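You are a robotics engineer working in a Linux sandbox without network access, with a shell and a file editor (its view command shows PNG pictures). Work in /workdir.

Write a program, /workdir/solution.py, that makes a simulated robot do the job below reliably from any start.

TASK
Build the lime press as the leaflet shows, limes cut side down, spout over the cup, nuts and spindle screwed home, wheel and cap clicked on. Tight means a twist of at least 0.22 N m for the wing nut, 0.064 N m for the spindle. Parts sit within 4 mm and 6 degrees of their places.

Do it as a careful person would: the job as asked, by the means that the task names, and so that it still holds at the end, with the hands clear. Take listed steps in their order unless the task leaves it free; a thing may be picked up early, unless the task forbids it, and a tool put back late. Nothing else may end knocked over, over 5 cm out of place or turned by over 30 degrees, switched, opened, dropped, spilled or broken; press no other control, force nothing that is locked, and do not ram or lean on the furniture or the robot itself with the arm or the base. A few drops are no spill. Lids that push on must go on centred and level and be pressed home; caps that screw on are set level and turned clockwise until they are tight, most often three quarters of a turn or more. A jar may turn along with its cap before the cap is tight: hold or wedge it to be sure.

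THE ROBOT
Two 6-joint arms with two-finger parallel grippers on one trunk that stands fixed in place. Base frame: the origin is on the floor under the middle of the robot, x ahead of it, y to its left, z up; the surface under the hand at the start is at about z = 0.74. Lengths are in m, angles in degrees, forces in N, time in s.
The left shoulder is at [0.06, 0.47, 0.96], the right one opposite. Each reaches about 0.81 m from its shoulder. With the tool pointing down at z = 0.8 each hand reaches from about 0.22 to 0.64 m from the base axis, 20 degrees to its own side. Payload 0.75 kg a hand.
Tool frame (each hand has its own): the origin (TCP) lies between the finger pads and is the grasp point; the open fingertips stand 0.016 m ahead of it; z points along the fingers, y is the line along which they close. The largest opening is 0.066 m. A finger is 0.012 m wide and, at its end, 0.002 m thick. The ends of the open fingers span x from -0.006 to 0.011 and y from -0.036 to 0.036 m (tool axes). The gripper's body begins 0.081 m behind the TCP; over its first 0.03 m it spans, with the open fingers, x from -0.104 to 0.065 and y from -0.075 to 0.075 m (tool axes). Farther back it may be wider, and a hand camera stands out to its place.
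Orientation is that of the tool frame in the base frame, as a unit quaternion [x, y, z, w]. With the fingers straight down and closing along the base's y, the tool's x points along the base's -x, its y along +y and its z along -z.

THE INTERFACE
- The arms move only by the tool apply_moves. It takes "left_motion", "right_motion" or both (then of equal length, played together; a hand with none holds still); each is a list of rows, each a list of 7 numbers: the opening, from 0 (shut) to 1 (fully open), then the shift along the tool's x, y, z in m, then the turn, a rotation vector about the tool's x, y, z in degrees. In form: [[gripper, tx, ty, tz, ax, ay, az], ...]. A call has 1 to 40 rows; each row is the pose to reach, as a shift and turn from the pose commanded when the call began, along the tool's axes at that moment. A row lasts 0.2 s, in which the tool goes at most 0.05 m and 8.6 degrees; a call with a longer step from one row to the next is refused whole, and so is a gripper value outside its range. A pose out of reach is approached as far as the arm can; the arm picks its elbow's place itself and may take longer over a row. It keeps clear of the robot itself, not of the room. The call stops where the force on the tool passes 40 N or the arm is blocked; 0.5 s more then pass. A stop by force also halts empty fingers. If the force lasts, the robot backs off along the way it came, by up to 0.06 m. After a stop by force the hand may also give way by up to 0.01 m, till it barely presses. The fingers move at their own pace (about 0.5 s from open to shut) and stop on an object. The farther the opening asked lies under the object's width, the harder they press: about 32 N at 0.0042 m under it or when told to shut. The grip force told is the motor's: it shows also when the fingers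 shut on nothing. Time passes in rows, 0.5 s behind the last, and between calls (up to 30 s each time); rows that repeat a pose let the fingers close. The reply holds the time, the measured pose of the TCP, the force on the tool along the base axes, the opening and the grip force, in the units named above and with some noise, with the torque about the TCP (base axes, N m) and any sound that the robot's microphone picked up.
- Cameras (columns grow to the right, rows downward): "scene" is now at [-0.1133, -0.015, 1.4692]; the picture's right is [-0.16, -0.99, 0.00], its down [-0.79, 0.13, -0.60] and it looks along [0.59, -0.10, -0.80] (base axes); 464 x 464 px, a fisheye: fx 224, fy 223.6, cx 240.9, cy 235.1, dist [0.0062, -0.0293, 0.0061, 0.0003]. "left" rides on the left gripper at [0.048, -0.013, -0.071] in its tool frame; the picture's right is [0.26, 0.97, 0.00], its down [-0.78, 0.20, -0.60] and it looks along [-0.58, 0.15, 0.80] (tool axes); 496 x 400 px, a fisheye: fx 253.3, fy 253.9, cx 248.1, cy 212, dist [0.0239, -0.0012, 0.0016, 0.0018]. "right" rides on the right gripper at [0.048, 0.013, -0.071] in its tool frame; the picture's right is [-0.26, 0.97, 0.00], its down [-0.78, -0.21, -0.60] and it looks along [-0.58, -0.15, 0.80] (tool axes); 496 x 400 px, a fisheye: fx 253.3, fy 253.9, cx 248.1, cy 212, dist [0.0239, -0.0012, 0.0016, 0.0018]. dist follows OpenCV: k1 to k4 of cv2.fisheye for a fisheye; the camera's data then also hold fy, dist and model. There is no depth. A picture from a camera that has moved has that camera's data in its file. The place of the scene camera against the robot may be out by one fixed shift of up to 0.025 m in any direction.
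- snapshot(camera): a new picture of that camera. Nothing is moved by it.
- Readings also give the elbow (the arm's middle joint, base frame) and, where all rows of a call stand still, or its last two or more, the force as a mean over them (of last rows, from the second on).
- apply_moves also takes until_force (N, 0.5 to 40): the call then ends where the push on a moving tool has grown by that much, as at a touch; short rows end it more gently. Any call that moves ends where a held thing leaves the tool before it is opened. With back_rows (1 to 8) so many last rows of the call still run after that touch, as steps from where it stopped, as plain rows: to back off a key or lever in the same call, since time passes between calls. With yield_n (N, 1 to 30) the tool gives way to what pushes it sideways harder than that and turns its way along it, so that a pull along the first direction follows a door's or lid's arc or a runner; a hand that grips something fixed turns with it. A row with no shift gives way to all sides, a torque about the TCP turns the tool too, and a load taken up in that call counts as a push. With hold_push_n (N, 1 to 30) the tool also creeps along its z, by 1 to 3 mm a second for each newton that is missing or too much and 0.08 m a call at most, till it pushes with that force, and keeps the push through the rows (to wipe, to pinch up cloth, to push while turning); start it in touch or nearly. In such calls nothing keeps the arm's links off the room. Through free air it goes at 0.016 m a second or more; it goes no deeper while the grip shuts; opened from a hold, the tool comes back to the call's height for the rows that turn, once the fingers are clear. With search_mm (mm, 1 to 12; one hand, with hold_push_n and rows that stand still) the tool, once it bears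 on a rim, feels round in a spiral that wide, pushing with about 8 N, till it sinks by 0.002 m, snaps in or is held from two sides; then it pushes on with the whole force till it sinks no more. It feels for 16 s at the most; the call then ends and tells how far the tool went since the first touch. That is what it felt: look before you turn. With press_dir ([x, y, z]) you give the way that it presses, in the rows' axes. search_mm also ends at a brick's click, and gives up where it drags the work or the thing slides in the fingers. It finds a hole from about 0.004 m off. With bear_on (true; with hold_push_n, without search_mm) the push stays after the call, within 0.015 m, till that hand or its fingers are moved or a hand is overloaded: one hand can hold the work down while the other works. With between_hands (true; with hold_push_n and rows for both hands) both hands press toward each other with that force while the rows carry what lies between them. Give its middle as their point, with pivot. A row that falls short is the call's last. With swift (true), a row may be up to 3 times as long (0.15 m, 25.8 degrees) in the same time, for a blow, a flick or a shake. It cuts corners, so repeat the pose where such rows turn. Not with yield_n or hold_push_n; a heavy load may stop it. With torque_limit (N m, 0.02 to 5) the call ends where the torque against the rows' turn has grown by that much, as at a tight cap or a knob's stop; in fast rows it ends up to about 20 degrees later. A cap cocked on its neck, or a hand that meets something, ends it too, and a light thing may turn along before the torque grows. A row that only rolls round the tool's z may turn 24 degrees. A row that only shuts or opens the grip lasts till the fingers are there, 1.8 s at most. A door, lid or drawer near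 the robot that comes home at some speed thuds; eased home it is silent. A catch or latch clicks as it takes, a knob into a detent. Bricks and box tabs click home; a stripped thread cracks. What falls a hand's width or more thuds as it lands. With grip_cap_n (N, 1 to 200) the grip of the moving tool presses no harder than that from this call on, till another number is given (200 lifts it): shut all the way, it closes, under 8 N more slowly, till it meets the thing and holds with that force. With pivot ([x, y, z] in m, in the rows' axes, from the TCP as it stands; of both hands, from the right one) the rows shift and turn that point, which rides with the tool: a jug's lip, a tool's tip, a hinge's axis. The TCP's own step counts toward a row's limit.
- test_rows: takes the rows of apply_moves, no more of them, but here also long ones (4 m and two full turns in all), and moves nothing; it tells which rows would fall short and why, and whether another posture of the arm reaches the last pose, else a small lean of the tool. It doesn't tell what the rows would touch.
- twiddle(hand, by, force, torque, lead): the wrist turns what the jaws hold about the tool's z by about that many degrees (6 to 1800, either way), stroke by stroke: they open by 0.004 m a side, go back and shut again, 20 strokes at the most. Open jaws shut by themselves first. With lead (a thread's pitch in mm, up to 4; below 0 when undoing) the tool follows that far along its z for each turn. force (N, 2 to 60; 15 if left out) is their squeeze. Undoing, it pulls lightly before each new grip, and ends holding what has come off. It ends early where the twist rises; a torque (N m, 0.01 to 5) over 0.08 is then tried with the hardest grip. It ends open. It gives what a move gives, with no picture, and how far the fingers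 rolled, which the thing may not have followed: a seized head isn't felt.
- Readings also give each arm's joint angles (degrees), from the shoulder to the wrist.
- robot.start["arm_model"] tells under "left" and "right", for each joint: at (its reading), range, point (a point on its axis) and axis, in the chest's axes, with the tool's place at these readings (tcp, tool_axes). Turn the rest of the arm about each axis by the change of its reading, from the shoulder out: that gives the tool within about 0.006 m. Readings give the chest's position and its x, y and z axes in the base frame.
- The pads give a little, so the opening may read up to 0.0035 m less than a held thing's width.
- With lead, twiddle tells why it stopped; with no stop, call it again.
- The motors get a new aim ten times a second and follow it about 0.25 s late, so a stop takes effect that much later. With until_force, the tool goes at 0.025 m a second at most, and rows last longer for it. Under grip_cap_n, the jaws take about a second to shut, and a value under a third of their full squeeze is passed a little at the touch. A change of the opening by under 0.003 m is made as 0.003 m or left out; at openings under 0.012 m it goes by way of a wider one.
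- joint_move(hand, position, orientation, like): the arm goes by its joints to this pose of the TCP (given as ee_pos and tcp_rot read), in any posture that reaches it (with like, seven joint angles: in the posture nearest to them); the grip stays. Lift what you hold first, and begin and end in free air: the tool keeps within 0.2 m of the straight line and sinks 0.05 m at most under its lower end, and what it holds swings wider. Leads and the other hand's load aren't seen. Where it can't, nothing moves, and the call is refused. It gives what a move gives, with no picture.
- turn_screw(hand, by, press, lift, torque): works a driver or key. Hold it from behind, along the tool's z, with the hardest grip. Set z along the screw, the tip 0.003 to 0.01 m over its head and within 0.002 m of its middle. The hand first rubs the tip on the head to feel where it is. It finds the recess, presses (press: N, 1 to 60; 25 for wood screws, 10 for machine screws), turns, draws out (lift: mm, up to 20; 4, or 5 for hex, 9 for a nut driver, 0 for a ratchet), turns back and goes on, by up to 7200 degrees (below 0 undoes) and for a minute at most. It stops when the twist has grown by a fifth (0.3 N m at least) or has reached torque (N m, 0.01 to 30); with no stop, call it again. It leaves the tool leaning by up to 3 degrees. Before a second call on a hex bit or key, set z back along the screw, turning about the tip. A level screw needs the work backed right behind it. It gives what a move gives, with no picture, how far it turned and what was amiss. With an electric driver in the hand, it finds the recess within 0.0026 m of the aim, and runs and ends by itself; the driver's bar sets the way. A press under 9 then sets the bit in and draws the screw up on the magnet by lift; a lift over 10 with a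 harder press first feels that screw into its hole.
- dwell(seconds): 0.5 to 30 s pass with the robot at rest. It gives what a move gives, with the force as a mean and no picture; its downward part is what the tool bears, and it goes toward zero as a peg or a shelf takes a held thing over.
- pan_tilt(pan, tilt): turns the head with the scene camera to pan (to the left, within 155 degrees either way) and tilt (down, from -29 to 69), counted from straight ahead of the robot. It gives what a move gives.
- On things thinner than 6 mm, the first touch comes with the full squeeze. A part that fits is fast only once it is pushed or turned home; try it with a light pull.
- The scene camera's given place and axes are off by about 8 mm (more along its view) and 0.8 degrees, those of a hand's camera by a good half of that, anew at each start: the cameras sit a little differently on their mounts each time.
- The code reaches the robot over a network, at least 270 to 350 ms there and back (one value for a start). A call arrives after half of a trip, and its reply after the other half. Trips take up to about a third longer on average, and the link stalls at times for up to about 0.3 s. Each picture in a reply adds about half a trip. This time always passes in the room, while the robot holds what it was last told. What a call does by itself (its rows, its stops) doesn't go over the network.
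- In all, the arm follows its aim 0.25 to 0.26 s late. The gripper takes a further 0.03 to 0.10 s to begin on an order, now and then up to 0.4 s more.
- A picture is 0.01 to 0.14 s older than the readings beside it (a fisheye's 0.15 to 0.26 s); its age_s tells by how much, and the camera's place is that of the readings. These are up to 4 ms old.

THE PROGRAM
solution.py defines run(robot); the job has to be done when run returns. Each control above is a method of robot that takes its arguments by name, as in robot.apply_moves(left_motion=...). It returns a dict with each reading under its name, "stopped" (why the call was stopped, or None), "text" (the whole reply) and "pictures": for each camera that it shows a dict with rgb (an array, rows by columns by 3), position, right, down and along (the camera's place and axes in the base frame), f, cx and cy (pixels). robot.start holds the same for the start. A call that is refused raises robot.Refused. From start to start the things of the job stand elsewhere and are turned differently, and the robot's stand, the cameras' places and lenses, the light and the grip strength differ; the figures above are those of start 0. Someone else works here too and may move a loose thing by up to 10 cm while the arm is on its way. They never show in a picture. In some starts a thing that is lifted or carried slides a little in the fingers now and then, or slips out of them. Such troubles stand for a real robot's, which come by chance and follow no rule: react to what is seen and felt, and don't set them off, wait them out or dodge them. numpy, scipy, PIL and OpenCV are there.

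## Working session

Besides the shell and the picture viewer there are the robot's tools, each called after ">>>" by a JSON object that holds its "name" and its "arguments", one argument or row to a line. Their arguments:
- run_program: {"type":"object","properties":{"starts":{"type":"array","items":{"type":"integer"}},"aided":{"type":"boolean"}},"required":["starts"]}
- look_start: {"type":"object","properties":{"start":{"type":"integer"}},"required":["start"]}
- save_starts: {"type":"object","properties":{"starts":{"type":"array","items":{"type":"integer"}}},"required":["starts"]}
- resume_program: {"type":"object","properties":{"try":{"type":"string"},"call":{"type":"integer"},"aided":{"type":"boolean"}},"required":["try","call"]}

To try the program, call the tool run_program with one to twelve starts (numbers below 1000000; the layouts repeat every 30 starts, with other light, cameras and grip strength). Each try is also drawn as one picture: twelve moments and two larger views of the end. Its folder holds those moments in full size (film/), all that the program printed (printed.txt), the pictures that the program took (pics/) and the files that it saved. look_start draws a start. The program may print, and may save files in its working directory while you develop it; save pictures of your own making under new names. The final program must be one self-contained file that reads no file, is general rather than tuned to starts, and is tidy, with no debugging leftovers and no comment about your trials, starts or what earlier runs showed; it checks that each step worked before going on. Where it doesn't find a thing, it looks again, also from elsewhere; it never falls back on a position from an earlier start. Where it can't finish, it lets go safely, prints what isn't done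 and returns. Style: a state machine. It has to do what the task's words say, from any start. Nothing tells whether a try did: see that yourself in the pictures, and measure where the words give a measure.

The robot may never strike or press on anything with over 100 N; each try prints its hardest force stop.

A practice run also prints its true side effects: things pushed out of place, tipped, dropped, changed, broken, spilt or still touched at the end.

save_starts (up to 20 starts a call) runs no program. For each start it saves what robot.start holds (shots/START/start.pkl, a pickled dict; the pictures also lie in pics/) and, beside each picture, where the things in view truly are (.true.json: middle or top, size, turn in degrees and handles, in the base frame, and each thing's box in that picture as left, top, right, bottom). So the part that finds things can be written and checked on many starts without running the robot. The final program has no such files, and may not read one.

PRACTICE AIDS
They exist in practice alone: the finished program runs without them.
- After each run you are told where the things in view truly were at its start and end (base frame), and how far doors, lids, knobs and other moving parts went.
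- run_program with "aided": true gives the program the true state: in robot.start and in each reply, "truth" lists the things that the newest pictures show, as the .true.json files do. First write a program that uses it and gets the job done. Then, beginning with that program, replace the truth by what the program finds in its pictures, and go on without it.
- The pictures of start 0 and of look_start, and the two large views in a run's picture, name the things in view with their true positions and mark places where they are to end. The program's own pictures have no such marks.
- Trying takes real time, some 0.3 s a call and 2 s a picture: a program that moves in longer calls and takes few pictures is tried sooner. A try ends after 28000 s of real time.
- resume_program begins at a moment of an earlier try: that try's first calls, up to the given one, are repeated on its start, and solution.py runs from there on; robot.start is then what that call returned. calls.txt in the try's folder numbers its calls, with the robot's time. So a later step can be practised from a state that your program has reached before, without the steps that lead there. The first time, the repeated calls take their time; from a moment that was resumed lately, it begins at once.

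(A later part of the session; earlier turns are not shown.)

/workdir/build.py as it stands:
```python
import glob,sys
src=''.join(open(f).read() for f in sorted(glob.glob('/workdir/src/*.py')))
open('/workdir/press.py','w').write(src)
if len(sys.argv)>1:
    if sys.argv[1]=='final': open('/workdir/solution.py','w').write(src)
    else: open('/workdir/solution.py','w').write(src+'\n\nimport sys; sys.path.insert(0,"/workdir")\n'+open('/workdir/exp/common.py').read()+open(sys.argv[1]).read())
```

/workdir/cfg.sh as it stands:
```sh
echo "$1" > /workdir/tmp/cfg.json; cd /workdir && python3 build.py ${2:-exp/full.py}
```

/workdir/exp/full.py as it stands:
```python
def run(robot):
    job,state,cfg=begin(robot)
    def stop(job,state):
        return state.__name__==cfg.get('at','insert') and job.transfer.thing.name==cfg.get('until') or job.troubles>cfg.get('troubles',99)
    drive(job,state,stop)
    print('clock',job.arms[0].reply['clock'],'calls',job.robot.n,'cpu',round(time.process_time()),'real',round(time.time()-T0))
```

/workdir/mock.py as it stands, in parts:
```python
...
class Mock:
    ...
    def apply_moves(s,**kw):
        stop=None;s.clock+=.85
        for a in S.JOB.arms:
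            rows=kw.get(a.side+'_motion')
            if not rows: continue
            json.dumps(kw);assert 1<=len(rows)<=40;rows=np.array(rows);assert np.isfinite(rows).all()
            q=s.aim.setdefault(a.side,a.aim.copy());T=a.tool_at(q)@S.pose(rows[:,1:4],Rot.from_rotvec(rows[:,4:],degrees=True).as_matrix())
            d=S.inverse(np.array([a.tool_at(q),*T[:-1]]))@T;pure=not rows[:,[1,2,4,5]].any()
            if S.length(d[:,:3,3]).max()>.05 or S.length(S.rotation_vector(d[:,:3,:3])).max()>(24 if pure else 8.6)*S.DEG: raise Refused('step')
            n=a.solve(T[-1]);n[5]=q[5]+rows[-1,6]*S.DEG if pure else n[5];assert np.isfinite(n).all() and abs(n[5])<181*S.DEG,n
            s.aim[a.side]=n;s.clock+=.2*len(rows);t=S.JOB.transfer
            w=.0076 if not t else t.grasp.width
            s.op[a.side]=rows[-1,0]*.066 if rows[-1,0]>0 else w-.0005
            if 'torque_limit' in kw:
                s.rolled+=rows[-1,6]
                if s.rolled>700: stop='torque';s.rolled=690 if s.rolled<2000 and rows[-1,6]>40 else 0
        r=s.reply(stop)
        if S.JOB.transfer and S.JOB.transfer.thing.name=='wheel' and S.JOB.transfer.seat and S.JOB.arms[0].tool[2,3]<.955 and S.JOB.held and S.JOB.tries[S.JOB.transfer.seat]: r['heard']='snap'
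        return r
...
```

```bash
cd /workdir && cat src/70_cell.py && cat src/10_arm.py
```

```text
# ---------------------------------------------------------------- the work cell: moving and looking

SIGHT = unit(np.array([-0.3, 0, 0.95]))
SEEN = 0.2


def refit(thing, views, others, *spreads, upright=False):
    """Fits a thing anew to close views and gives the score. Of several spreads, a wider one has to fit clearly
    better; the first may take a thing to stand upright. A round thing keeps its turn about its axis."""
    near = [other for other in others if other is not thing
            and length(other.middle - thing.middle) < 0.08 + thing.kind.radius + other.kind.radius]
    starts = [thing.frame] * len(spreads)
    if thing.name == "lime":
        spreads = [spread * [1, 1, 1, 0.02, 0.02, 0.02] for spread in spreads]
    if upright and angle_between(thing.frame[:3, 2], Z) < 20 * DEG:
        starts[0] = pose(thing.middle, swung(thing.frame[:3, :3], Z)) @ pose(-thing.kind.middle)
    fits = [fit_pose(thing.kind, start, views, spread, near) for start, spread in zip(starts, spreads)]
    frame, score = fits[np.argmax([score - 0.025 * index for index, (_, score) in enumerate(fits)])]
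    if len(symmetries(thing.name)) > 2:
        frame[:3, :3] = swung(thing.frame[:3, :3], frame[:3, 2])
    thing.frame = frame
    return score


def settle(thing, others):
    """Levels a thing that seems a little tilted, and raises it if it seems sunk into what it lies on."""
    ups = (np.array(thing.kind.rests)[:, 2] @ symmetries(thing.name)[:, :3, :3]).reshape(-1, 3) @ thing.frame[:3, :3].T
    up = ups[ups[:, 2].argmax()]
    if angle_between(up, Z) < 15 * DEG:
        thing.frame = pose(thing.middle, swing(up, Z) @ thing.frame[:3, :3]) @ pose(-thing.kind.middle)
    thing.frame = shifted(thing.frame, np.clip(support_under(thing, others) - thing.points[:, 2].min(), 0, 0.008) * Z)


class Cell:
    """The arms and what is known of the things on the table."""

    def __init__(self, robot):
        self.robot = robot
        self.arms = [Arm(robot, "left"), Arm(robot, "right")]
        self.things, self.area = [], WORK_AREA.copy()
        self.held, self.in_hand, self.gripped = None, None, None

    def named(self, name):
        return [thing for thing in self.things if thing.name == name]

    @property
    def base(self):
        return self.named("base")[0]

    def besides(self, *things):
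        return [thing for thing in self.things if thing not in things]

    def terrain(self, *without):
        return Terrain(self.besides(self.held, *without), self.arms)

    def move(self, arm, path, **options):
        """Follows postures through free air; a stop or an emptied hand is trouble."""
        width = arm.opening
        stopped = arm.follow(path, **options)
        if self.held and arm.grip == 0:
            self.held.frame = arm.tool @ self.in_hand
            if arm.opening < max(width - 6 * MM, 0.8 * MM):
                dropped, self.held = self.held, None
                raise Lost(dropped)
        if stopped:
            raise Failed(f"the {arm.side} arm was stopped: {stopped}")

    def go(self, arm, tool, step=0.015, rest=2, level_first=False):
        self.move(arm, arm.line(tool, step, level_first), rest=rest)
        miss = (arm.tool - tool)[:3, 3]
        if arm.force[2] > 1.6 * BEARING and miss[2] > 2 * MM or rest and length(miss) > 13 * MM:
            raise Failed(f"the {arm.side} hand has met something")

    def ease(self, arm, tool, heights, within, step=0.002):
        """Comes down through heights (mm) over a pose in small steps, each of which corrects the one before."""
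        for height in heights:
            self.go(arm, shifted(tool, height * MM * Z), step, rest=1)
        for _ in range(4):
            if length((arm.tool - tool)[:2, 3]) < within:
                break
            self.go(arm, shifted(tool, heights[-1] * MM * Z), step, rest=1)

    def touch(self, arm, tool, step=0.002, rest=2):
        """Moves toward a pose that something may be in the way of."""
        self.move(arm, arm.line(tool, step), rest=rest, free=False)

    def bear_down(self, arm, most, force=BEARING, step=2.5 * MM):
        """Lowers the hand in steps until it presses with a force or something has snapped on."""
        top = arm.tool
        for depth in np.arange(step, most + step, step):
            if arm.force[2] > force or arm.snapped:
                break
            self.touch(arm, shifted(top, -depth * Z), step / 2, rest=1)

    def lift(self, arm, least, step=0.01, rest=0):
        """Draws the hand up until it and its load are above whatever lies under them."""
        gap = self.terrain().gaps(carry(arm.tool, self.load(arm)), 1).min()
        low, rise = arm.tool[2, 3], np.clip(0.008 - gap, least, 0.11)
        heights = np.linspace(low, low + rise, int(rise / step) + 2)[1:]
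        self.move(arm, [raised(arm, arm.q, height) for height in heights], rest=rest)

    def load(self, arm):
        """Points of the hand and of what it holds, in the tool frame."""
        points = hand_points(arm.opening)
        if self.held and arm.grip == 0:
            surface = self.held.kind.points
            points = np.concatenate([points, carry(self.in_hand, surface[::len(surface) // 300 + 1])])
        return points

    def travel(self, arm, tool, alone=True):
        """Takes an arm to a tool pose over everything in the way, the other arm being parked first."""
        if alone:
            self.park(self.arms[arm is self.arms[0]])
        self.move(arm, route(arm, arm.q, arm.solve(tool), self.terrain(), self.load(arm)), rest=3)

    def park(self, arm):
        if length(arm.tool[:3, 3] - parking(arm)[:3, 3]) > 0.03:
            self.travel(arm, parking(arm), alone=False)

    def beside(self, arm, tool, rise):
        """A pose above a tool pose and to one side, for a second angle of view, with a free way across."""
        sides = np.array([(0, 0.03, 0), (0, -0.03, 0), (0.025, 0, 0), (-0.025, 0, 0), (0, 0, 0)]) @ tool[:3, :3].T
        terrain, points, options = self.terrain(), np.concatenate([self.load(arm), hand_points(0)]), []
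        for side, extra in itertools.product(sides * [1, 1, 0], (0, 0.02, 0.045)):
            tools = shifted(tool, np.outer((1, 0.5, 0), side) + (rise + extra) * Z)
            q, cost = posture_cost(arm, tools, 0)
            if np.isfinite(cost).all():
                cramped = 40 / (terrain.room(arm, q, points).min() + 1.001)
                options.append((cost[0] + cramped + 100 * extra + 130 * (0.03 - length(side)), tools[0]))
        return min(options, key=lambda option: option[0], default=(0, tool))[1]

    def look_at(self, point, distance, count=2, avoid=()):
        """Pictures of a point, from directions that differ from each other and from those to avoid."""
        axes = pointing_down(np.arange(0, 360, 20)[:, None] * DEG, np.array([-20, -5, 10, 25, 40]) * DEG)
        axes, terrain, options = axes.reshape(-1, 3, 3), self.terrain(), []
        for arm, farther in itertools.product(self.arms, (0, 0.05, 0.1)):
            tools = pose(point - axes @ (SIGHT * (distance + farther) + arm.mount[:3, 3]), axes)
            q, cost = posture_cost(arm, tools, 0)
            able = np.flatnonzero(np.isfinite(cost))
            for index in able[terrain.room(arm, q[able], hand_points(FULL_OPENING)) == MARGINS[-1]]:
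                line = point + np.linspace(0.015, distance + farther, 60)[:, None] * -(axes[index] @ SIGHT)
                options.append((cost[index] + 30 * farther + 4 * (terrain.gaps(line).min() < 0), arm, tools[index]))
        views, rays = [], list(avoid)
        while options and len(views) < count:
            _, arm, tool = min(options, key=lambda option: option[0] + sum(
                8 * max(1 - angle_between(option[2][:3, :3] @ SIGHT, ray) / (40 * DEG), 0) for ray in rays))
            options = [option for option in options if option[1] is arm]
            arm.grip = 1.0
            self.travel(arm, tool)
            views.append(arm.look())
            rays.append(tool[:3, :3] @ SIGHT)
        return views

    def inspect(self, thing):
        """Finds from near by how a thing lies that is about at its known place; tells whether it is there."""
        views = self.look_at(thing.middle, 0.13 + thing.kind.radius)
        if views:
            thing.score = judge(thing, views, self.things)
        if views and thing.score < SURE and thing.kind.small:
            thing.score = explore(thing, views, self.things)
        return thing.score > SURE

    def sight_spout(self, pan):
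        """Finds from some way off how the pan lies and where its spout points."""
        views = self.look_at(carry(pan.frame, np.array([0.085, 0, 0.026])), 0.2)
        if refit(pan, views, self.things, freedom(4, 1.5, 0.5, 3), freedom(8, 6, 5, 3), upright=True) > SEEN:
            aim_spout(pan, views)
        if refit(pan, views, self.things, freedom(1.5, 1, 0.5, 3)) < SEEN:
            raise Lost(pan)
        return views

    def track_press(self, views, spread):
        """Fits the base anew and takes what is built on it along; a held part may hide too much of it for that."""
        base, built = self.base, [thing for thing in self.things if thing.seat]
        before = base.frame
        if refit(base, views, self.besides(self.held), spread) < SEEN:
            base.frame = before
            if not self.held and not built:
                raise Lost(base)
        for thing in built:
            thing.frame = base.frame @ inverse(before) @ thing.frame

    def look_past_held(self, arm):
        """A picture, by which it is fitted how the held thing lies in the hand."""
        thing, view = self.held, arm.look()
        thing.frame = view.tool @ self.gripped
        axes, lever = view.tool[:3, :3], thing.middle - carry(view.tool, np.array([PAD_MIDDLE, 0, 10]) * MM)
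        about_pads = np.block([[axes, np.cross(axes.T, lever).T], [0 * axes, axes]]) * np.repeat([MM, DEG], 3)
        if refit(thing, [view], [], about_pads * (2.5, 1.2, 1.5, 2, 3, 2.5), about_pads * (7, 2, 7, 6, 20, 8)) > SEEN:
            self.in_hand = inverse(view.tool) @ thing.frame
            slide = self.in_hand @ inverse(self.gripped)
            if length(slide[:3, 3]) > 3.5 * MM or length(rotation_vector(slide[:3, :3])) > 5 * DEG:
                self.gripped = self.in_hand
        thing.frame = view.tool @ self.in_hand
        view.load = [Thing(thing.name, thing.frame)]
        return view


def parking(arm):
    return pose((0.3, 0.4 * arm.sign, 1.03), pointing_down())


def move_both(arms, paths):
    """Takes both arms along tool poses together."""
    rows = {}
    for arm, tools in zip(arms, paths):
        aims = arm.aims_for(arm.solve(np.array([*tools, tools[-1], tools[-1]])))
        rows[f"{arm.side}_motion"] = arm.rows(arm.tool_at(arm.aim), arm.tool_at(np.array(aims)))
        arm.aim = aims[-1]
    reply = arms[0].robot.apply_moves(**rows)
    for arm in arms:
        arm.take_reading(reply)
        if reply["stopped"]:
            arm.lose_aim()
    return reply["stopped"]


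# ---------------------------------------------------------------- arms

UPPER_ARM = np.array([0.05955, 0, 0.3])
FOREARM = 0.3
HAND = 0.1997
FULL_OPENING = 0.066
JOINT_LOW = np.array([-120, -100, 22, -130, 6, -170]) * DEG
JOINT_HIGH = np.array([120, 71, 172, 130, 122, 170]) * DEG
WRIST_REACH = 0.585
BEARING = 9


def chain(shoulder, q):
    """Elbow, wrist, joint axes and tool pose for joint angles q (..., 6)."""
    q = np.moveaxis(np.asarray(q), -1, 0)
    waist = turn(Z, q[0])
    elbow = shoulder + waist @ turn(Y, q[1]) @ UPPER_ARM
    fore = waist @ turn(Y, q[1] + q[2])
    wrist = elbow + FOREARM * fore[..., 2]
    rolled = fore @ turn(Z, q[3])
    tool = rolled @ turn(Y, q[4]) @ turn(Z, q[5])
    axes = np.stack([waist[..., 2], waist[..., 1], waist[..., 1],
                     fore[..., 2], rolled[..., 1], tool[..., 2]], -2)
    return elbow, wrist, axes, pose(wrist + HAND * tool[..., 2], tool)


def joints_for(shoulder, tool):
    """Joint angles for tool poses, with the elbow up and the wrist bent down; NaN where they are out of reach."""
    wrist = tool[..., :3, 3] - HAND * tool[..., :3, 2] - shoulder
    upper, bend = length(UPPER_ARM), np.arctan2(UPPER_ARM[0], UPPER_ARM[2])
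    cosine = (length(wrist) ** 2 - upper ** 2 - FOREARM ** 2) / (2 * upper * FOREARM)
    fold = np.arccos(np.where(np.abs(cosine) <= 1, cosine, np.nan))
    waist = bearing(wrist)
    lift = (np.arctan2(length(wrist[..., :2]), wrist[..., 2]) - bend
            - np.arctan2(FOREARM * np.sin(fold), upper + FOREARM * np.cos(fold)))
    m = np.swapaxes(turn(Z, waist) @ turn(Y, lift + fold + bend), -1, -2) @ tool[..., :3, :3]
    return np.stack([waist, lift, fold + bend, np.arctan2(m[..., 1, 2], m[..., 0, 2]),
                     np.arccos(np.clip(m[..., 2, 2], -1, 1)), np.arctan2(m[..., 2, 1], -m[..., 2, 0])], -1)


def joint_margin(q):
    """Angle left to the nearest joint limit, the stretched elbow or the straight wrist."""
    return np.nan_to_num(np.minimum(q - JOINT_LOW, JOINT_HIGH - q).min(-1), nan=-1)


def jacobian(shoulder, q):
    elbow, wrist, axes, tool = chain(shoulder, q)
    pivots = np.array([shoulder, shoulder, elbow, wrist, wrist, wrist])
    return np.hstack([np.cross(axes, tool[:3, 3] - pivots), axes]).T


def weight_torques(shoulder, q):
    """Rough torque of the arm's own weight about each joint."""
    elbow, wrist, axes, tool = chain(shoulder, q)
    hand = wrist + 0.1 * tool[..., :3, 2]
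    at_wrist = 6.0 * (hand - wrist)
    at_elbow = 6.0 * (hand - elbow) + 4.4 * (wrist - elbow)
    at_shoulder = at_elbow + 17.0 * (elbow - shoulder)
    levers = np.stack([at_shoulder, at_shoulder, at_elbow, at_wrist, at_wrist, at_wrist], -2)
    return (axes * np.cross(levers, -Z)).sum(-1)


class Arm:
    """One arm. Poses are true ones: the motors' offsets and their friction are allowed for."""

    def __init__(self, robot, side):
        self.robot, self.side = robot, side
        self.sign = 1 if side == "left" else -1
        self.shoulder = np.array(robot.start["chest position"]) + [0.06, 0.47 * self.sign, 0]
        self.reading_signs = np.array([-self.sign, 1, 1, -self.sign, 1, -self.sign])
        self.offset, self.sag = np.zeros(6), np.zeros(6)
        self.take_reading(robot.start)
        picture = robot.start["pictures"][side]
        self.mount = inverse(self.tool) @ given_camera(picture)
        self.aim = self.motor.copy()
        self.wanted = self.motor.copy()
        self.heading = np.zeros(6)
        self.learnt_lag = np.zeros((2, 6))
        self.grip, self.snapped = 1.0, False

    def take_reading(self, reply):
        """Merges the joint, elbow and tool readings into the motors' angles."""
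        self.reply = reply
        read = {name: np.array(reply[f"{self.side}_{name}"])
                for name in ("joint angles", "ee_pos", "tcp_rot", "elbow", "opening", "grip_force", "contact_force")}
        q = np.delete(read["joint angles"], 2) * DEG * self.reading_signs
        elbow, _, axes, tool = chain(self.shoulder, q)
        spin = rotation_vector(Rotation.from_quat(read["tcp_rot"]).as_matrix() @ tool[:3, :3].T)
        elbow_slope = np.cross(axes, elbow - self.shoulder).T * [1, 1, 0, 0, 0, 0]
        slope = np.vstack([jacobian(self.shoulder, q), elbow_slope, np.eye(6)])
        miss = np.concatenate([read["ee_pos"] - tool[:3, 3], spin, read["elbow"] - elbow, np.zeros(6)])
        noise = np.repeat([0.1 * MM, 0.05 * DEG, 0.2 * MM, 0.04 * DEG, 0.04 * DEG], 3)
        self.motor = q + np.linalg.lstsq(slope / noise[:, None], miss / noise, rcond=None)[0]
        self.opening, self.squeeze = float(read["opening"]), float(read["grip_force"])
        self.force = read["contact_force"]

    def true_angles(self, motor):
        return motor + self.offset + self.sag * weight_torques(self.shoulder, motor)

    def motor_angles(self, q):
        return q - self.offset - self.sag * weight_torques(self.shoulder, q - self.offset)

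    def tool_at(self, q):
        return chain(self.shoulder, q)[3]

    @property
    def q(self):
        return self.true_angles(self.motor)

    @property
    def tool(self):
        return self.tool_at(self.q)

    def solve(self, tool):
        return joints_for(self.shoulder, tool)

    def lag(self, motor, heading):
        """How far the joints stay from their aim after moving the given way."""
        load = weight_torques(self.shoulder, motor)
        bias = np.array([0, 0.35 + 0.105 * load[1], 0.12 * load[2], 0.05, 0.12, 0]) * DEG
        width = np.array([0.15, 0.55 + 0.02 * load[1], 0.45, 0.2, 0.25, 0.15]) * DEG
        return bias + self.learnt_lag[0] - heading * (width + self.learnt_lag[1])

    def play(self, rows, **options):
        """One call of rows; returns why the robot stopped or fell short, or None."""
        self.take_reading(self.robot.apply_moves(**{f"{self.side}_motion": rows}, **options))
        self.listen(self.reply)
        stopped = self.reply["stopped"] or ("out of reach" if "out of reach" in self.reply["text"] else None)
        if stopped:
            self.lose_aim()
        return stopped

    def listen(self, reply):
        self.snapped = self.snapped or any(sound in str(reply.get("heard")) for sound in ("snap", "click"))

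    def send(self, aims, **options):
        """Plays motor aims as rows."""
        tools = self.tool_at(np.array([self.aim, *aims]))
        steps = np.concatenate([tools[:1], *[between(a, b, 0.048, 8.4 * DEG) for a, b in zip(tools, tools[1:])]])
        for first in range(0, len(steps) - 1, 40):
            if stopped := self.play(self.rows(steps[first], steps[first + 1:first + 41]), **options):
                return stopped
        self.aim = aims[-1]
        return None

    def rows(self, start, tools):
        steps = inverse(start) @ tools
        turns = rotation_vector(steps[:, :3, :3]) / DEG
        return np.column_stack([np.full(len(steps), self.grip), steps[:, :3, 3], turns]).tolist()

    def lose_aim(self):
        """After a stop the robot aims at about where it is."""
        self.wanted = self.motor.copy()
        self.heading = np.zeros(6)
        self.aim = self.motor - self.lag(self.motor, self.heading)

    def relax(self):
        """Takes the push off by aiming at where the arm is."""
        self.wanted, self.heading = self.motor.copy(), np.zeros(6)
        self.send([self.motor - self.lag(self.motor, self.heading)] * 2)

    def aims_for(self, path):
        """Motor aims that make the joints pass through the true angles of a path."""
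        aims = []
        for motor in self.motor_angles(np.asarray(path)):
            self.heading = np.clip(self.heading + (motor - self.wanted) / (0.05 * DEG), -1, 1)
            self.wanted = motor
            aims.append(motor - self.lag(motor, self.heading))
        return aims

    def follow(self, path, rest=1, free=True, **options):
        """Moves through true joint angles. In free air the lag at the end is learnt."""
        aims = self.aims_for(path)
        stopped = self.send(aims + aims[-1:] * rest, **options)
        if free and rest and not stopped and self.force[2] < BEARING:
            self.learn_lag()
        return stopped

    def learn_lag(self):
        miss = np.clip(self.motor - self.wanted, -0.6 * DEG, 0.6 * DEG)
        self.learnt_lag += [0.3 * miss, -0.05 * miss * self.heading]
        self.learnt_lag = np.clip(self.learnt_lag, [[-1.5 * DEG], [-0.15 * DEG]], [[1.5 * DEG], [0.4 * DEG]])
        self.wanted = self.motor.copy()

    def line(self, goal, step=0.02, level_first=False):
        """True joint angles along the straight way to a tool pose, or first across and then down to it."""
        stops = [self.tool_at(self.true_angles(self.wanted)), goal]
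        if level_first:
            stops.insert(1, shifted(goal, (stops[0] - goal)[2, 3] * Z))
        path = self.solve(np.concatenate([between(a, b, step) for a, b in zip(stops, stops[1:])]))
        if joint_margin(path).min() < -3 * DEG:
            raise Failed(f"the {self.side} arm can't reach")
        return path

    def jump(self, q):
        """Goes by the joints to true angles; afterwards the aim is known exactly."""
        self.wanted = self.motor_angles(q)
        self.heading = np.zeros(6)
        aim = self.wanted - self.lag(self.wanted, self.heading)
        tool = self.tool_at(aim)
        like = np.insert(aim * self.reading_signs / DEG, 2, 0)
        self.take_reading(self.robot.joint_move(
            hand=self.side, position=tool[:3, 3].tolist(),
            orientation=Rotation.from_matrix(tool[:3, :3]).as_quat().tolist(), like=like.tolist()))
        self.aim, self.wanted = aim, self.motor.copy()

    def roll(self, angle, step, advance=0.0, **options):
        """Sets the fingers, advances along the hand's axis and turns about it."""
        angles = np.linspace(0, angle, int(abs(angle) / step) + 2)[0 if advance else 1:]
        rows = [[self.grip] + [0] * 6] + [[self.grip, 0, 0, advance, 0, 0, float(angle / DEG)] for angle in angles]
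        self.aim, self.wanted = (self.solve(self.tool_at(q) @ pose(advance * Z)) + [0, 0, 0, 0, 0, angle]
                                 for q in (self.aim, self.wanted))
        return self.play(rows, **options)

    def set_opening(self, width, rest=2, **options):
        self.grip = float(np.clip(width / FULL_OPENING, 0, 1))
        self.send([self.aim] * rest, **options)

    def look(self):
        reply = self.robot.snapshot(camera=self.side)
        self.listen(reply)
        return View(reply["pictures"][self.side], self)
```

```bash
cd /workdir && sed -i 's/w=.0076 if not t else t.grasp.width/w=.0076 if not t or not t.grasp else t.grasp.width/' mock.py && bash cfg.sh '{"resume":["030",364],"troubles":6,"state":"choose","set":{"pan_in_doubt":true}}'; time python3 mock.py | tail -8; python3 tr.py mock | tail -60; cat tr.py
```

```text
the press is built; the cap may not be quite home
clock 1342.1499999999828 calls 1056 cpu 58 real 57
 |364 check CHECK pan [0.4 0.3 0.2] [ 0. -0.4 -28.7] False |368 turn_pan.. |379 check CHECK pan [0.5 0.3 0.1] [-0.1 -0.4 0. ] True |383 search |387 locate [('nut', 0.3)] missing []
387 left lime seat w44 lean25. |396 insert.. |406 check CHECK lime [ 0. -0.1 0. ] [-0.3 -0.1 0. ] True
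410 left plate seat w23 lean0. |419 insert.. |429 check CHECK plate [-0.1 0. 0. ] [0.1 0.4 0. ] True |433 check CHECK pan [0.5 0.3 0.1] [-0.1 -0.4 0. ] True
437 left sleeve stage w18 lean30. |446 put_down.
453 left sleeve seat w18 lean10. |462 insert.. |472 check CHECK sleeve [-0.2 -0.1 0. ] [-0.1 0.3 -0. ] True
476 right sleeve stage w18 lean20. |486 put_down.
493 left sleeve seat w18 lean0. |503 insert.. |513 check CHECK sleeve [-0.2 -0. 0. ] [-0. 0.4 0. ] True
517 right crossbar stage w30 lean0. |527 put_down.
534 left crossbar seat w30 lean0. |544 insert.. |555 check CHECK crossbar [ 0.1 -0. 0. ] [-0.1 -0.4 -0. ] True
559 right washer stage w21 lean0. |569 put_down.
576 left washer seat w21 lean0. |586 insert.. |596 check CHECK washer [-0. 0. 0.] [0.2 0.3 0. ] True
600 right washer stage w21 lean0. |610 put_down.
617 left washer seat w21 lean0. |627 insert.. |637 check CHECK washer [-0. -0. 0.] [-0. 0.4 0. ] True
641 right nut stage w39 lean130. |651 put_down.
658 right nut stage w39 lean50. |668 put_down.
675 left nut seat w17 lean0. |685 insert..... |697 screw |709 check CHECK nut [-0.1 0. 0. ] [ 0. 0.4 -18.5] True
713 right nut stage w39 lean40. |723 put_down.
730 left nut seat w17 lean0. |740 insert..... |751 screw |767 check CHECK nut [ 0.1 -0. 0. ] [ 0.1 -0.4 -39.9] True
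771 left spindle seat w28 lean40. |780 insert............. |800 screw |800 regrip. |810 screw |820 check CHECK spindle [ 0.3 -0. 0. ] [-0.3 -0.2 85.7] True
824 right wheel stage w56 lean0. |834 put_down.
841 left wheel seat w56 lean0. |851 insert.. |859 click |862 check CHECK wheel [-0.1 0. 0. ] [0.1 0.4 0. ] True
866 right cap stage w18 lean0. |876 put_down.
883 left cap seat w18 lean0. |893 insert.. |901 click............ |917 press.............. |937 check CHECK cap [-0.1 0. 0. ] [0.1 0.4 0. ] False
941 left cap seat w18 lean0. |950 insert.. |958 click............ |974 press.............. |994 check CHECK cap [-0.1 0. 0. ] [0.1 0.4 0. ] False
998 left cap seat w18 lean0. |1007 insert.. |1015 click............ |1031 press.............. |1051 check CHECK cap [-0.1 0. 0. ] [0.1 0.4 0. ] True |1055 finish |1056 report PRINT the press is built the cap may not be quite home PRINT clock 1342.1499999999828 calls 1056 cpu 58 real 57
"""python3 tr.py RUN [lo hi] : trace summary or a range of calls"""
import sys,dev
L=open(dev.rundir(sys.argv[1])+'/trace.txt').read().split('\n')
if len(sys.argv)>2:
    lo,hi=int(sys.argv[2]),int(sys.argv[3]) if len(sys.argv)>3 else 1e9;n=0
    for l in L:
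        if l[:1].isdigit(): n=int(l.split()[0])
        l=l.split("['stops so")[0]
        if lo<=n<=hi and l: print(' '.join(l.split())[:200])
else:
    out=''
    for l in L:
        l=l.split("['stops so")[0];w=l.split()
        if not w: continue
        if not l[:1].isdigit(): out+='\n'+l
        elif w[2]=='STATE':
            if w[3]=='pick': out+=f'\n{w[0]} '+' '.join(w[4:])
            elif w[3]!='choose': out+=f' |{w[0]} {w[3]}'
        elif w[2]=='NOTE': out+='\n   '+w[0]+' '+' '.join(w[3:]);continue
        elif w[2] in('CHECK','PRINT') or 'missing' in l: out+=' '+' '.join(w[2:])
        elif 'TOUCH' in l: out+='.'
        if "['" in l and 'missing' not in l: out+=' '+l[l.index("['"):][:70]
    print(out)
real	0m58.240s
user	0m57.485s
sys	0m0.818s
```

```bash
cd /workdir && bash cfg.sh '{"troubles":8}'
```

```text
(no output)
```

>>> {"name": "run_program", "arguments": {
  "starts": [47]
}}

```text
start 47: the program ran to its end; ended at 3277 s after 1416 calls; force stops 0; side effects: none; picture: runs/031_start47/film.png
truly, at the start (base frame, m): screw press base middle [0.469, 0.084, 0.837], turned -92.0 degrees; juice cup middle [0.246, 0.039, 0.76], turned 87.0 degrees; pip strainer middle [0.266, 0.256, 0.751], turned 175.0 degrees; juice pan middle [0.476, 0.336, 0.754], turned -93.0 degrees; slotted press ring middle [0.582, 0.543, 0.765], turned 85.0 degrees; brass sieve middle [0.356, 0.537, 0.752], turned 161.0 degrees; lime half middle [0.29, -0.171, 0.761], turned 156.0 degrees; lime half middle [0.235, -0.26, 0.753], turned 49.0 degrees; lime half middle [0.244, -0.393, 0.753], turned -98.0 degrees; press plate middle [0.306, 0.378, 0.759], turned -96.0 degrees; crossbar middle [0.397, -0.168, 0.75], turned -87.0 degrees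; brass sleeve middle [0.526, -0.306, 0.773], turned 112.0 degrees; washer middle [0.497, -0.22, 0.757], turned -90.0 degrees; brass sleeve middle [0.62, -0.224, 0.765], turned 131.0 degrees; washer middle [0.497, -0.26, 0.757], turned -90.0 degrees; wing nut middle [0.287, -0.082, 0.748], turned -56.0 degrees
truly, at the end (base frame, m): screw press base middle [0.426, 0.207, 0.837], turned -115.0 degrees; juice cup middle [0.363, 0.237, 0.774], turned 92.0 degrees; pip strainer middle [0.364, 0.237, 0.794], turned 178.0 degrees; juice pan middle [0.452, 0.196, 0.82], turned -115.0 degrees; slotted press ring middle [0.464, 0.19, 0.841], turned 11.0 degrees; brass sieve middle [0.465, 0.19, 0.828], turned 75.0 degrees; lime half middle [0.466, 0.161, 0.833], turned -66.0 degrees; press plate middle [0.466, 0.189, 0.865], turned -121.0 degrees; crossbar middle [0.464, 0.19, 0.912], turned -115.0 degrees; brass sleeve middle [0.423, 0.104, 0.877], turned -78.0 degrees; washer middle [0.503, 0.274, 0.919], turned -49.0 degrees; brass sleeve middle [0.504, 0.275, 0.877], turned 106.0 degrees; washer middle [0.424, 0.105, 0.919], turned 146.0 degrees; wing nut middle [0.504, 0.274, 0.932], turned 21.0 degrees; wing nut middle [0.423, 0.104, 0.932], turned -118.0 degrees; spindle middle [0.464, 0.19, 0.932], turned -31.0 degrees
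pick: the pan isn't where it should be
pick: the lime isn't gripped
pick: the right hand has met something
pick: the right hand has met something
screw: the spindle isn't gripped
pick: the spindle isn't where it should be
check: the wheel isn't where it should be
insert: the cap doesn't go in
the press is built; the wheel may not be quite home
clock 3276.7 calls 1416 cpu 207 real 3024
```

```bash
cd /workdir && python3 tr.py 031
```

```text
 |0 survey |38 locate [('pan', 0.31)] missing ['spindle'] |42 search |67 locate [('pan', 0.31)] missing ['spindle']
78 left pan stage w3 lean0 PRINT pick: the pan isn't where it should be |82 recover |83 search |87 locate [] missing ['spindle'] |91 search |99 locate [] missing ['spindle'] |104 search |129 locate [] missing ['spindle'] |133 drag
150 left cup seat w50 lean0. |159 insert. |168 check CHECK cup [ 0.1 0.1 -0.1] [-0.5 -0.9 0. ] True
172 left strainer seat w55 lean0. |181 insert.. |191 check CHECK strainer [-0.2 0.5 -0.1] [-0.2 0.2 0. ] True
199 left pan seat w3 lean0. |208 insert.. |218 check CHECK pan [-0.1 -1.3 -0.3] [ 0. -0.1 -0.5] True
222 left ring seat w4 lean0. |231 insert.. |241 check CHECK ring [ 0.1 -2. 0.1] [-0. -0.1 0. ] True
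245 left sieve seat w11 lean0. |254 insert.. |264 check CHECK sieve [-0.8 1.2 -0.8] [-0.3 0.2 -0. ] True |268 check CHECK pan [-0. -1.4 -0.4] [ 0.1 -0.2 -0.2] True
272 left lime seat w44 lean25. |283 insert.. |294 check CHECK lime [-0.7 -0.1 0.2] [-0.2 0.2 0. ] True
298 right lime stage w44 lean0. |308 put_down.
315 left lime seat w44 lean25. PRINT pick: the lime isn't gripped |324 recover |326 check CHECK pan [ 0.1 -1.4 -0.4] [ 0.1 -0.2 -0.2] True
330 left lime seat w44 lean25. |339 insert.. |349 check CHECK lime [ 2.6 0.9 -0.1] [ 0.3 -0.1 0. ] True
353 right lime stage w44 lean12. |363 put_down.
370 left lime seat w44 lean25. |380 insert.. |391 check CHECK lime [-0.2 -3.3 -0. ] [-0. -0.3 0. ] True
395 left plate seat w23 lean0. |404 insert.. |416 check CHECK plate [0.1 1.1 0.8] [-0. -0. -0.] True |420 check CHECK pan [-0.2 -1.3 -0.4] [ 0.1 -0.2 -0.5] True
424 right sleeve stage w18 lean20. |434 put_down.
441 left sleeve seat w18 lean0. |451 insert.. |462 check CHECK sleeve [-0.1 -0.1 0.1] [-0.2 -0. -0. ] True
466 right sleeve stage w18 lean0. |476 put_down.
483 left sleeve seat w18 lean0. |496 insert.. |506 check CHECK sleeve [-0.2 -0.1 1.5] [-0.4 -0. -0. ] True
510 right crossbar stage w30 lean0 PRINT pick: the right hand has met something |517 recover
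518 right crossbar stage w30 lean10. |527 put_down.
534 left crossbar seat w30 lean0. |544 insert.. |559 check CHECK crossbar [-0. -0.3 -0.3] [-0.1 -0.2 0.2] True
563 right washer stage w21 lean0. |573 put_down.
580 left washer seat w21 lean0. |590 insert.. |600 check CHECK washer [ 0. -0.1 -0.3] [0. 0.2 0. ] True
604 right washer stage w21 lean0. |614 put_down.
621 left washer seat w21 lean0. |631 insert.. |644 check CHECK washer [-0.6 -0.3 -0.3] [-0. 0.2 -0. ] True
648 right nut stage w39 lean90. |658 put_down.
665 right nut stage w39 lean50 PRINT pick: the right hand has met something |675 recover
676 right nut stage w39 lean40. |686 put_down.
693 left nut seat w17 lean0. |703 insert... |713 screw |749 check CHECK nut [-0.3 0.4 0.7] [ -1.1 0.6 -44.5] True
753 right nut stage w39 lean50. |763 put_down.
771 left nut seat w17 lean0. |785 insert.... |795 screw |835 check CHECK nut [ 0.4 -0.7 0.3] [ 0.3 -0.2 -38.9] True |839 search |867 locate [] missing []
867 right spindle stage w28 lean90. |877 put_down.
884 left spindle seat w28 lean40. |898 insert....... |915 screw |915 regrip. |926 screw PRINT screw: the spindle isn't gripped |933 recover
935 left spindle seat w28 lean30 PRINT pick: the spindle isn't where it should be |939 recover |939 search |943 locate [('spindle', 0.0)] missing [] |943 regrip. |953 screw |969 check CHECK spindle [-2.1 -0. -0.4] [ -0.3 1.7 -83.4] True
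973 right wheel stage w56 lean0. |984 put_down.
991 left wheel seat w56 lean0. |1008 insert... |1029 click............ |1045 press...... |1061 check PRINT check: the wheel isn't where it should be |1069 recover |1069 search |1073 locate [('spindle', 0.0)] missing []
1073 right wheel stage w56 lean30. |1083 put_down.
1090 left wheel seat w56 lean10. |1105 insert... |1124 click............ |1140 press......... |1156 check CHECK wheel [0.3 0.9 2.6] [-0.1 -0.4 0. ] False
1160 left wheel seat w56 lean10. |1169 insert.. |1181 click........ |1193 press......... |1208 check CHECK wheel [0.2 1. 2.5] [ 0. -0.7 0. ] True
1212 right cap stage w18 lean0. |1222 put_down.
1229 left cap seat w18 lean0. |1243 insert............ PRINT insert: the cap doesn't go in |1335 recover |1336 put_down.
1346 left cap seat w18 lean0. |1355 insert........ |1405 click... ['heard: snap'] |1411 check CHECK cap [-1.6 0.5 -0.4] [-0. -0.1 0. ] True |1415 finish |1416 report PRINT the press is built the wheel may not be quite home PRINT clock 3276.7 calls 1416 cpu 207 real 3024
```

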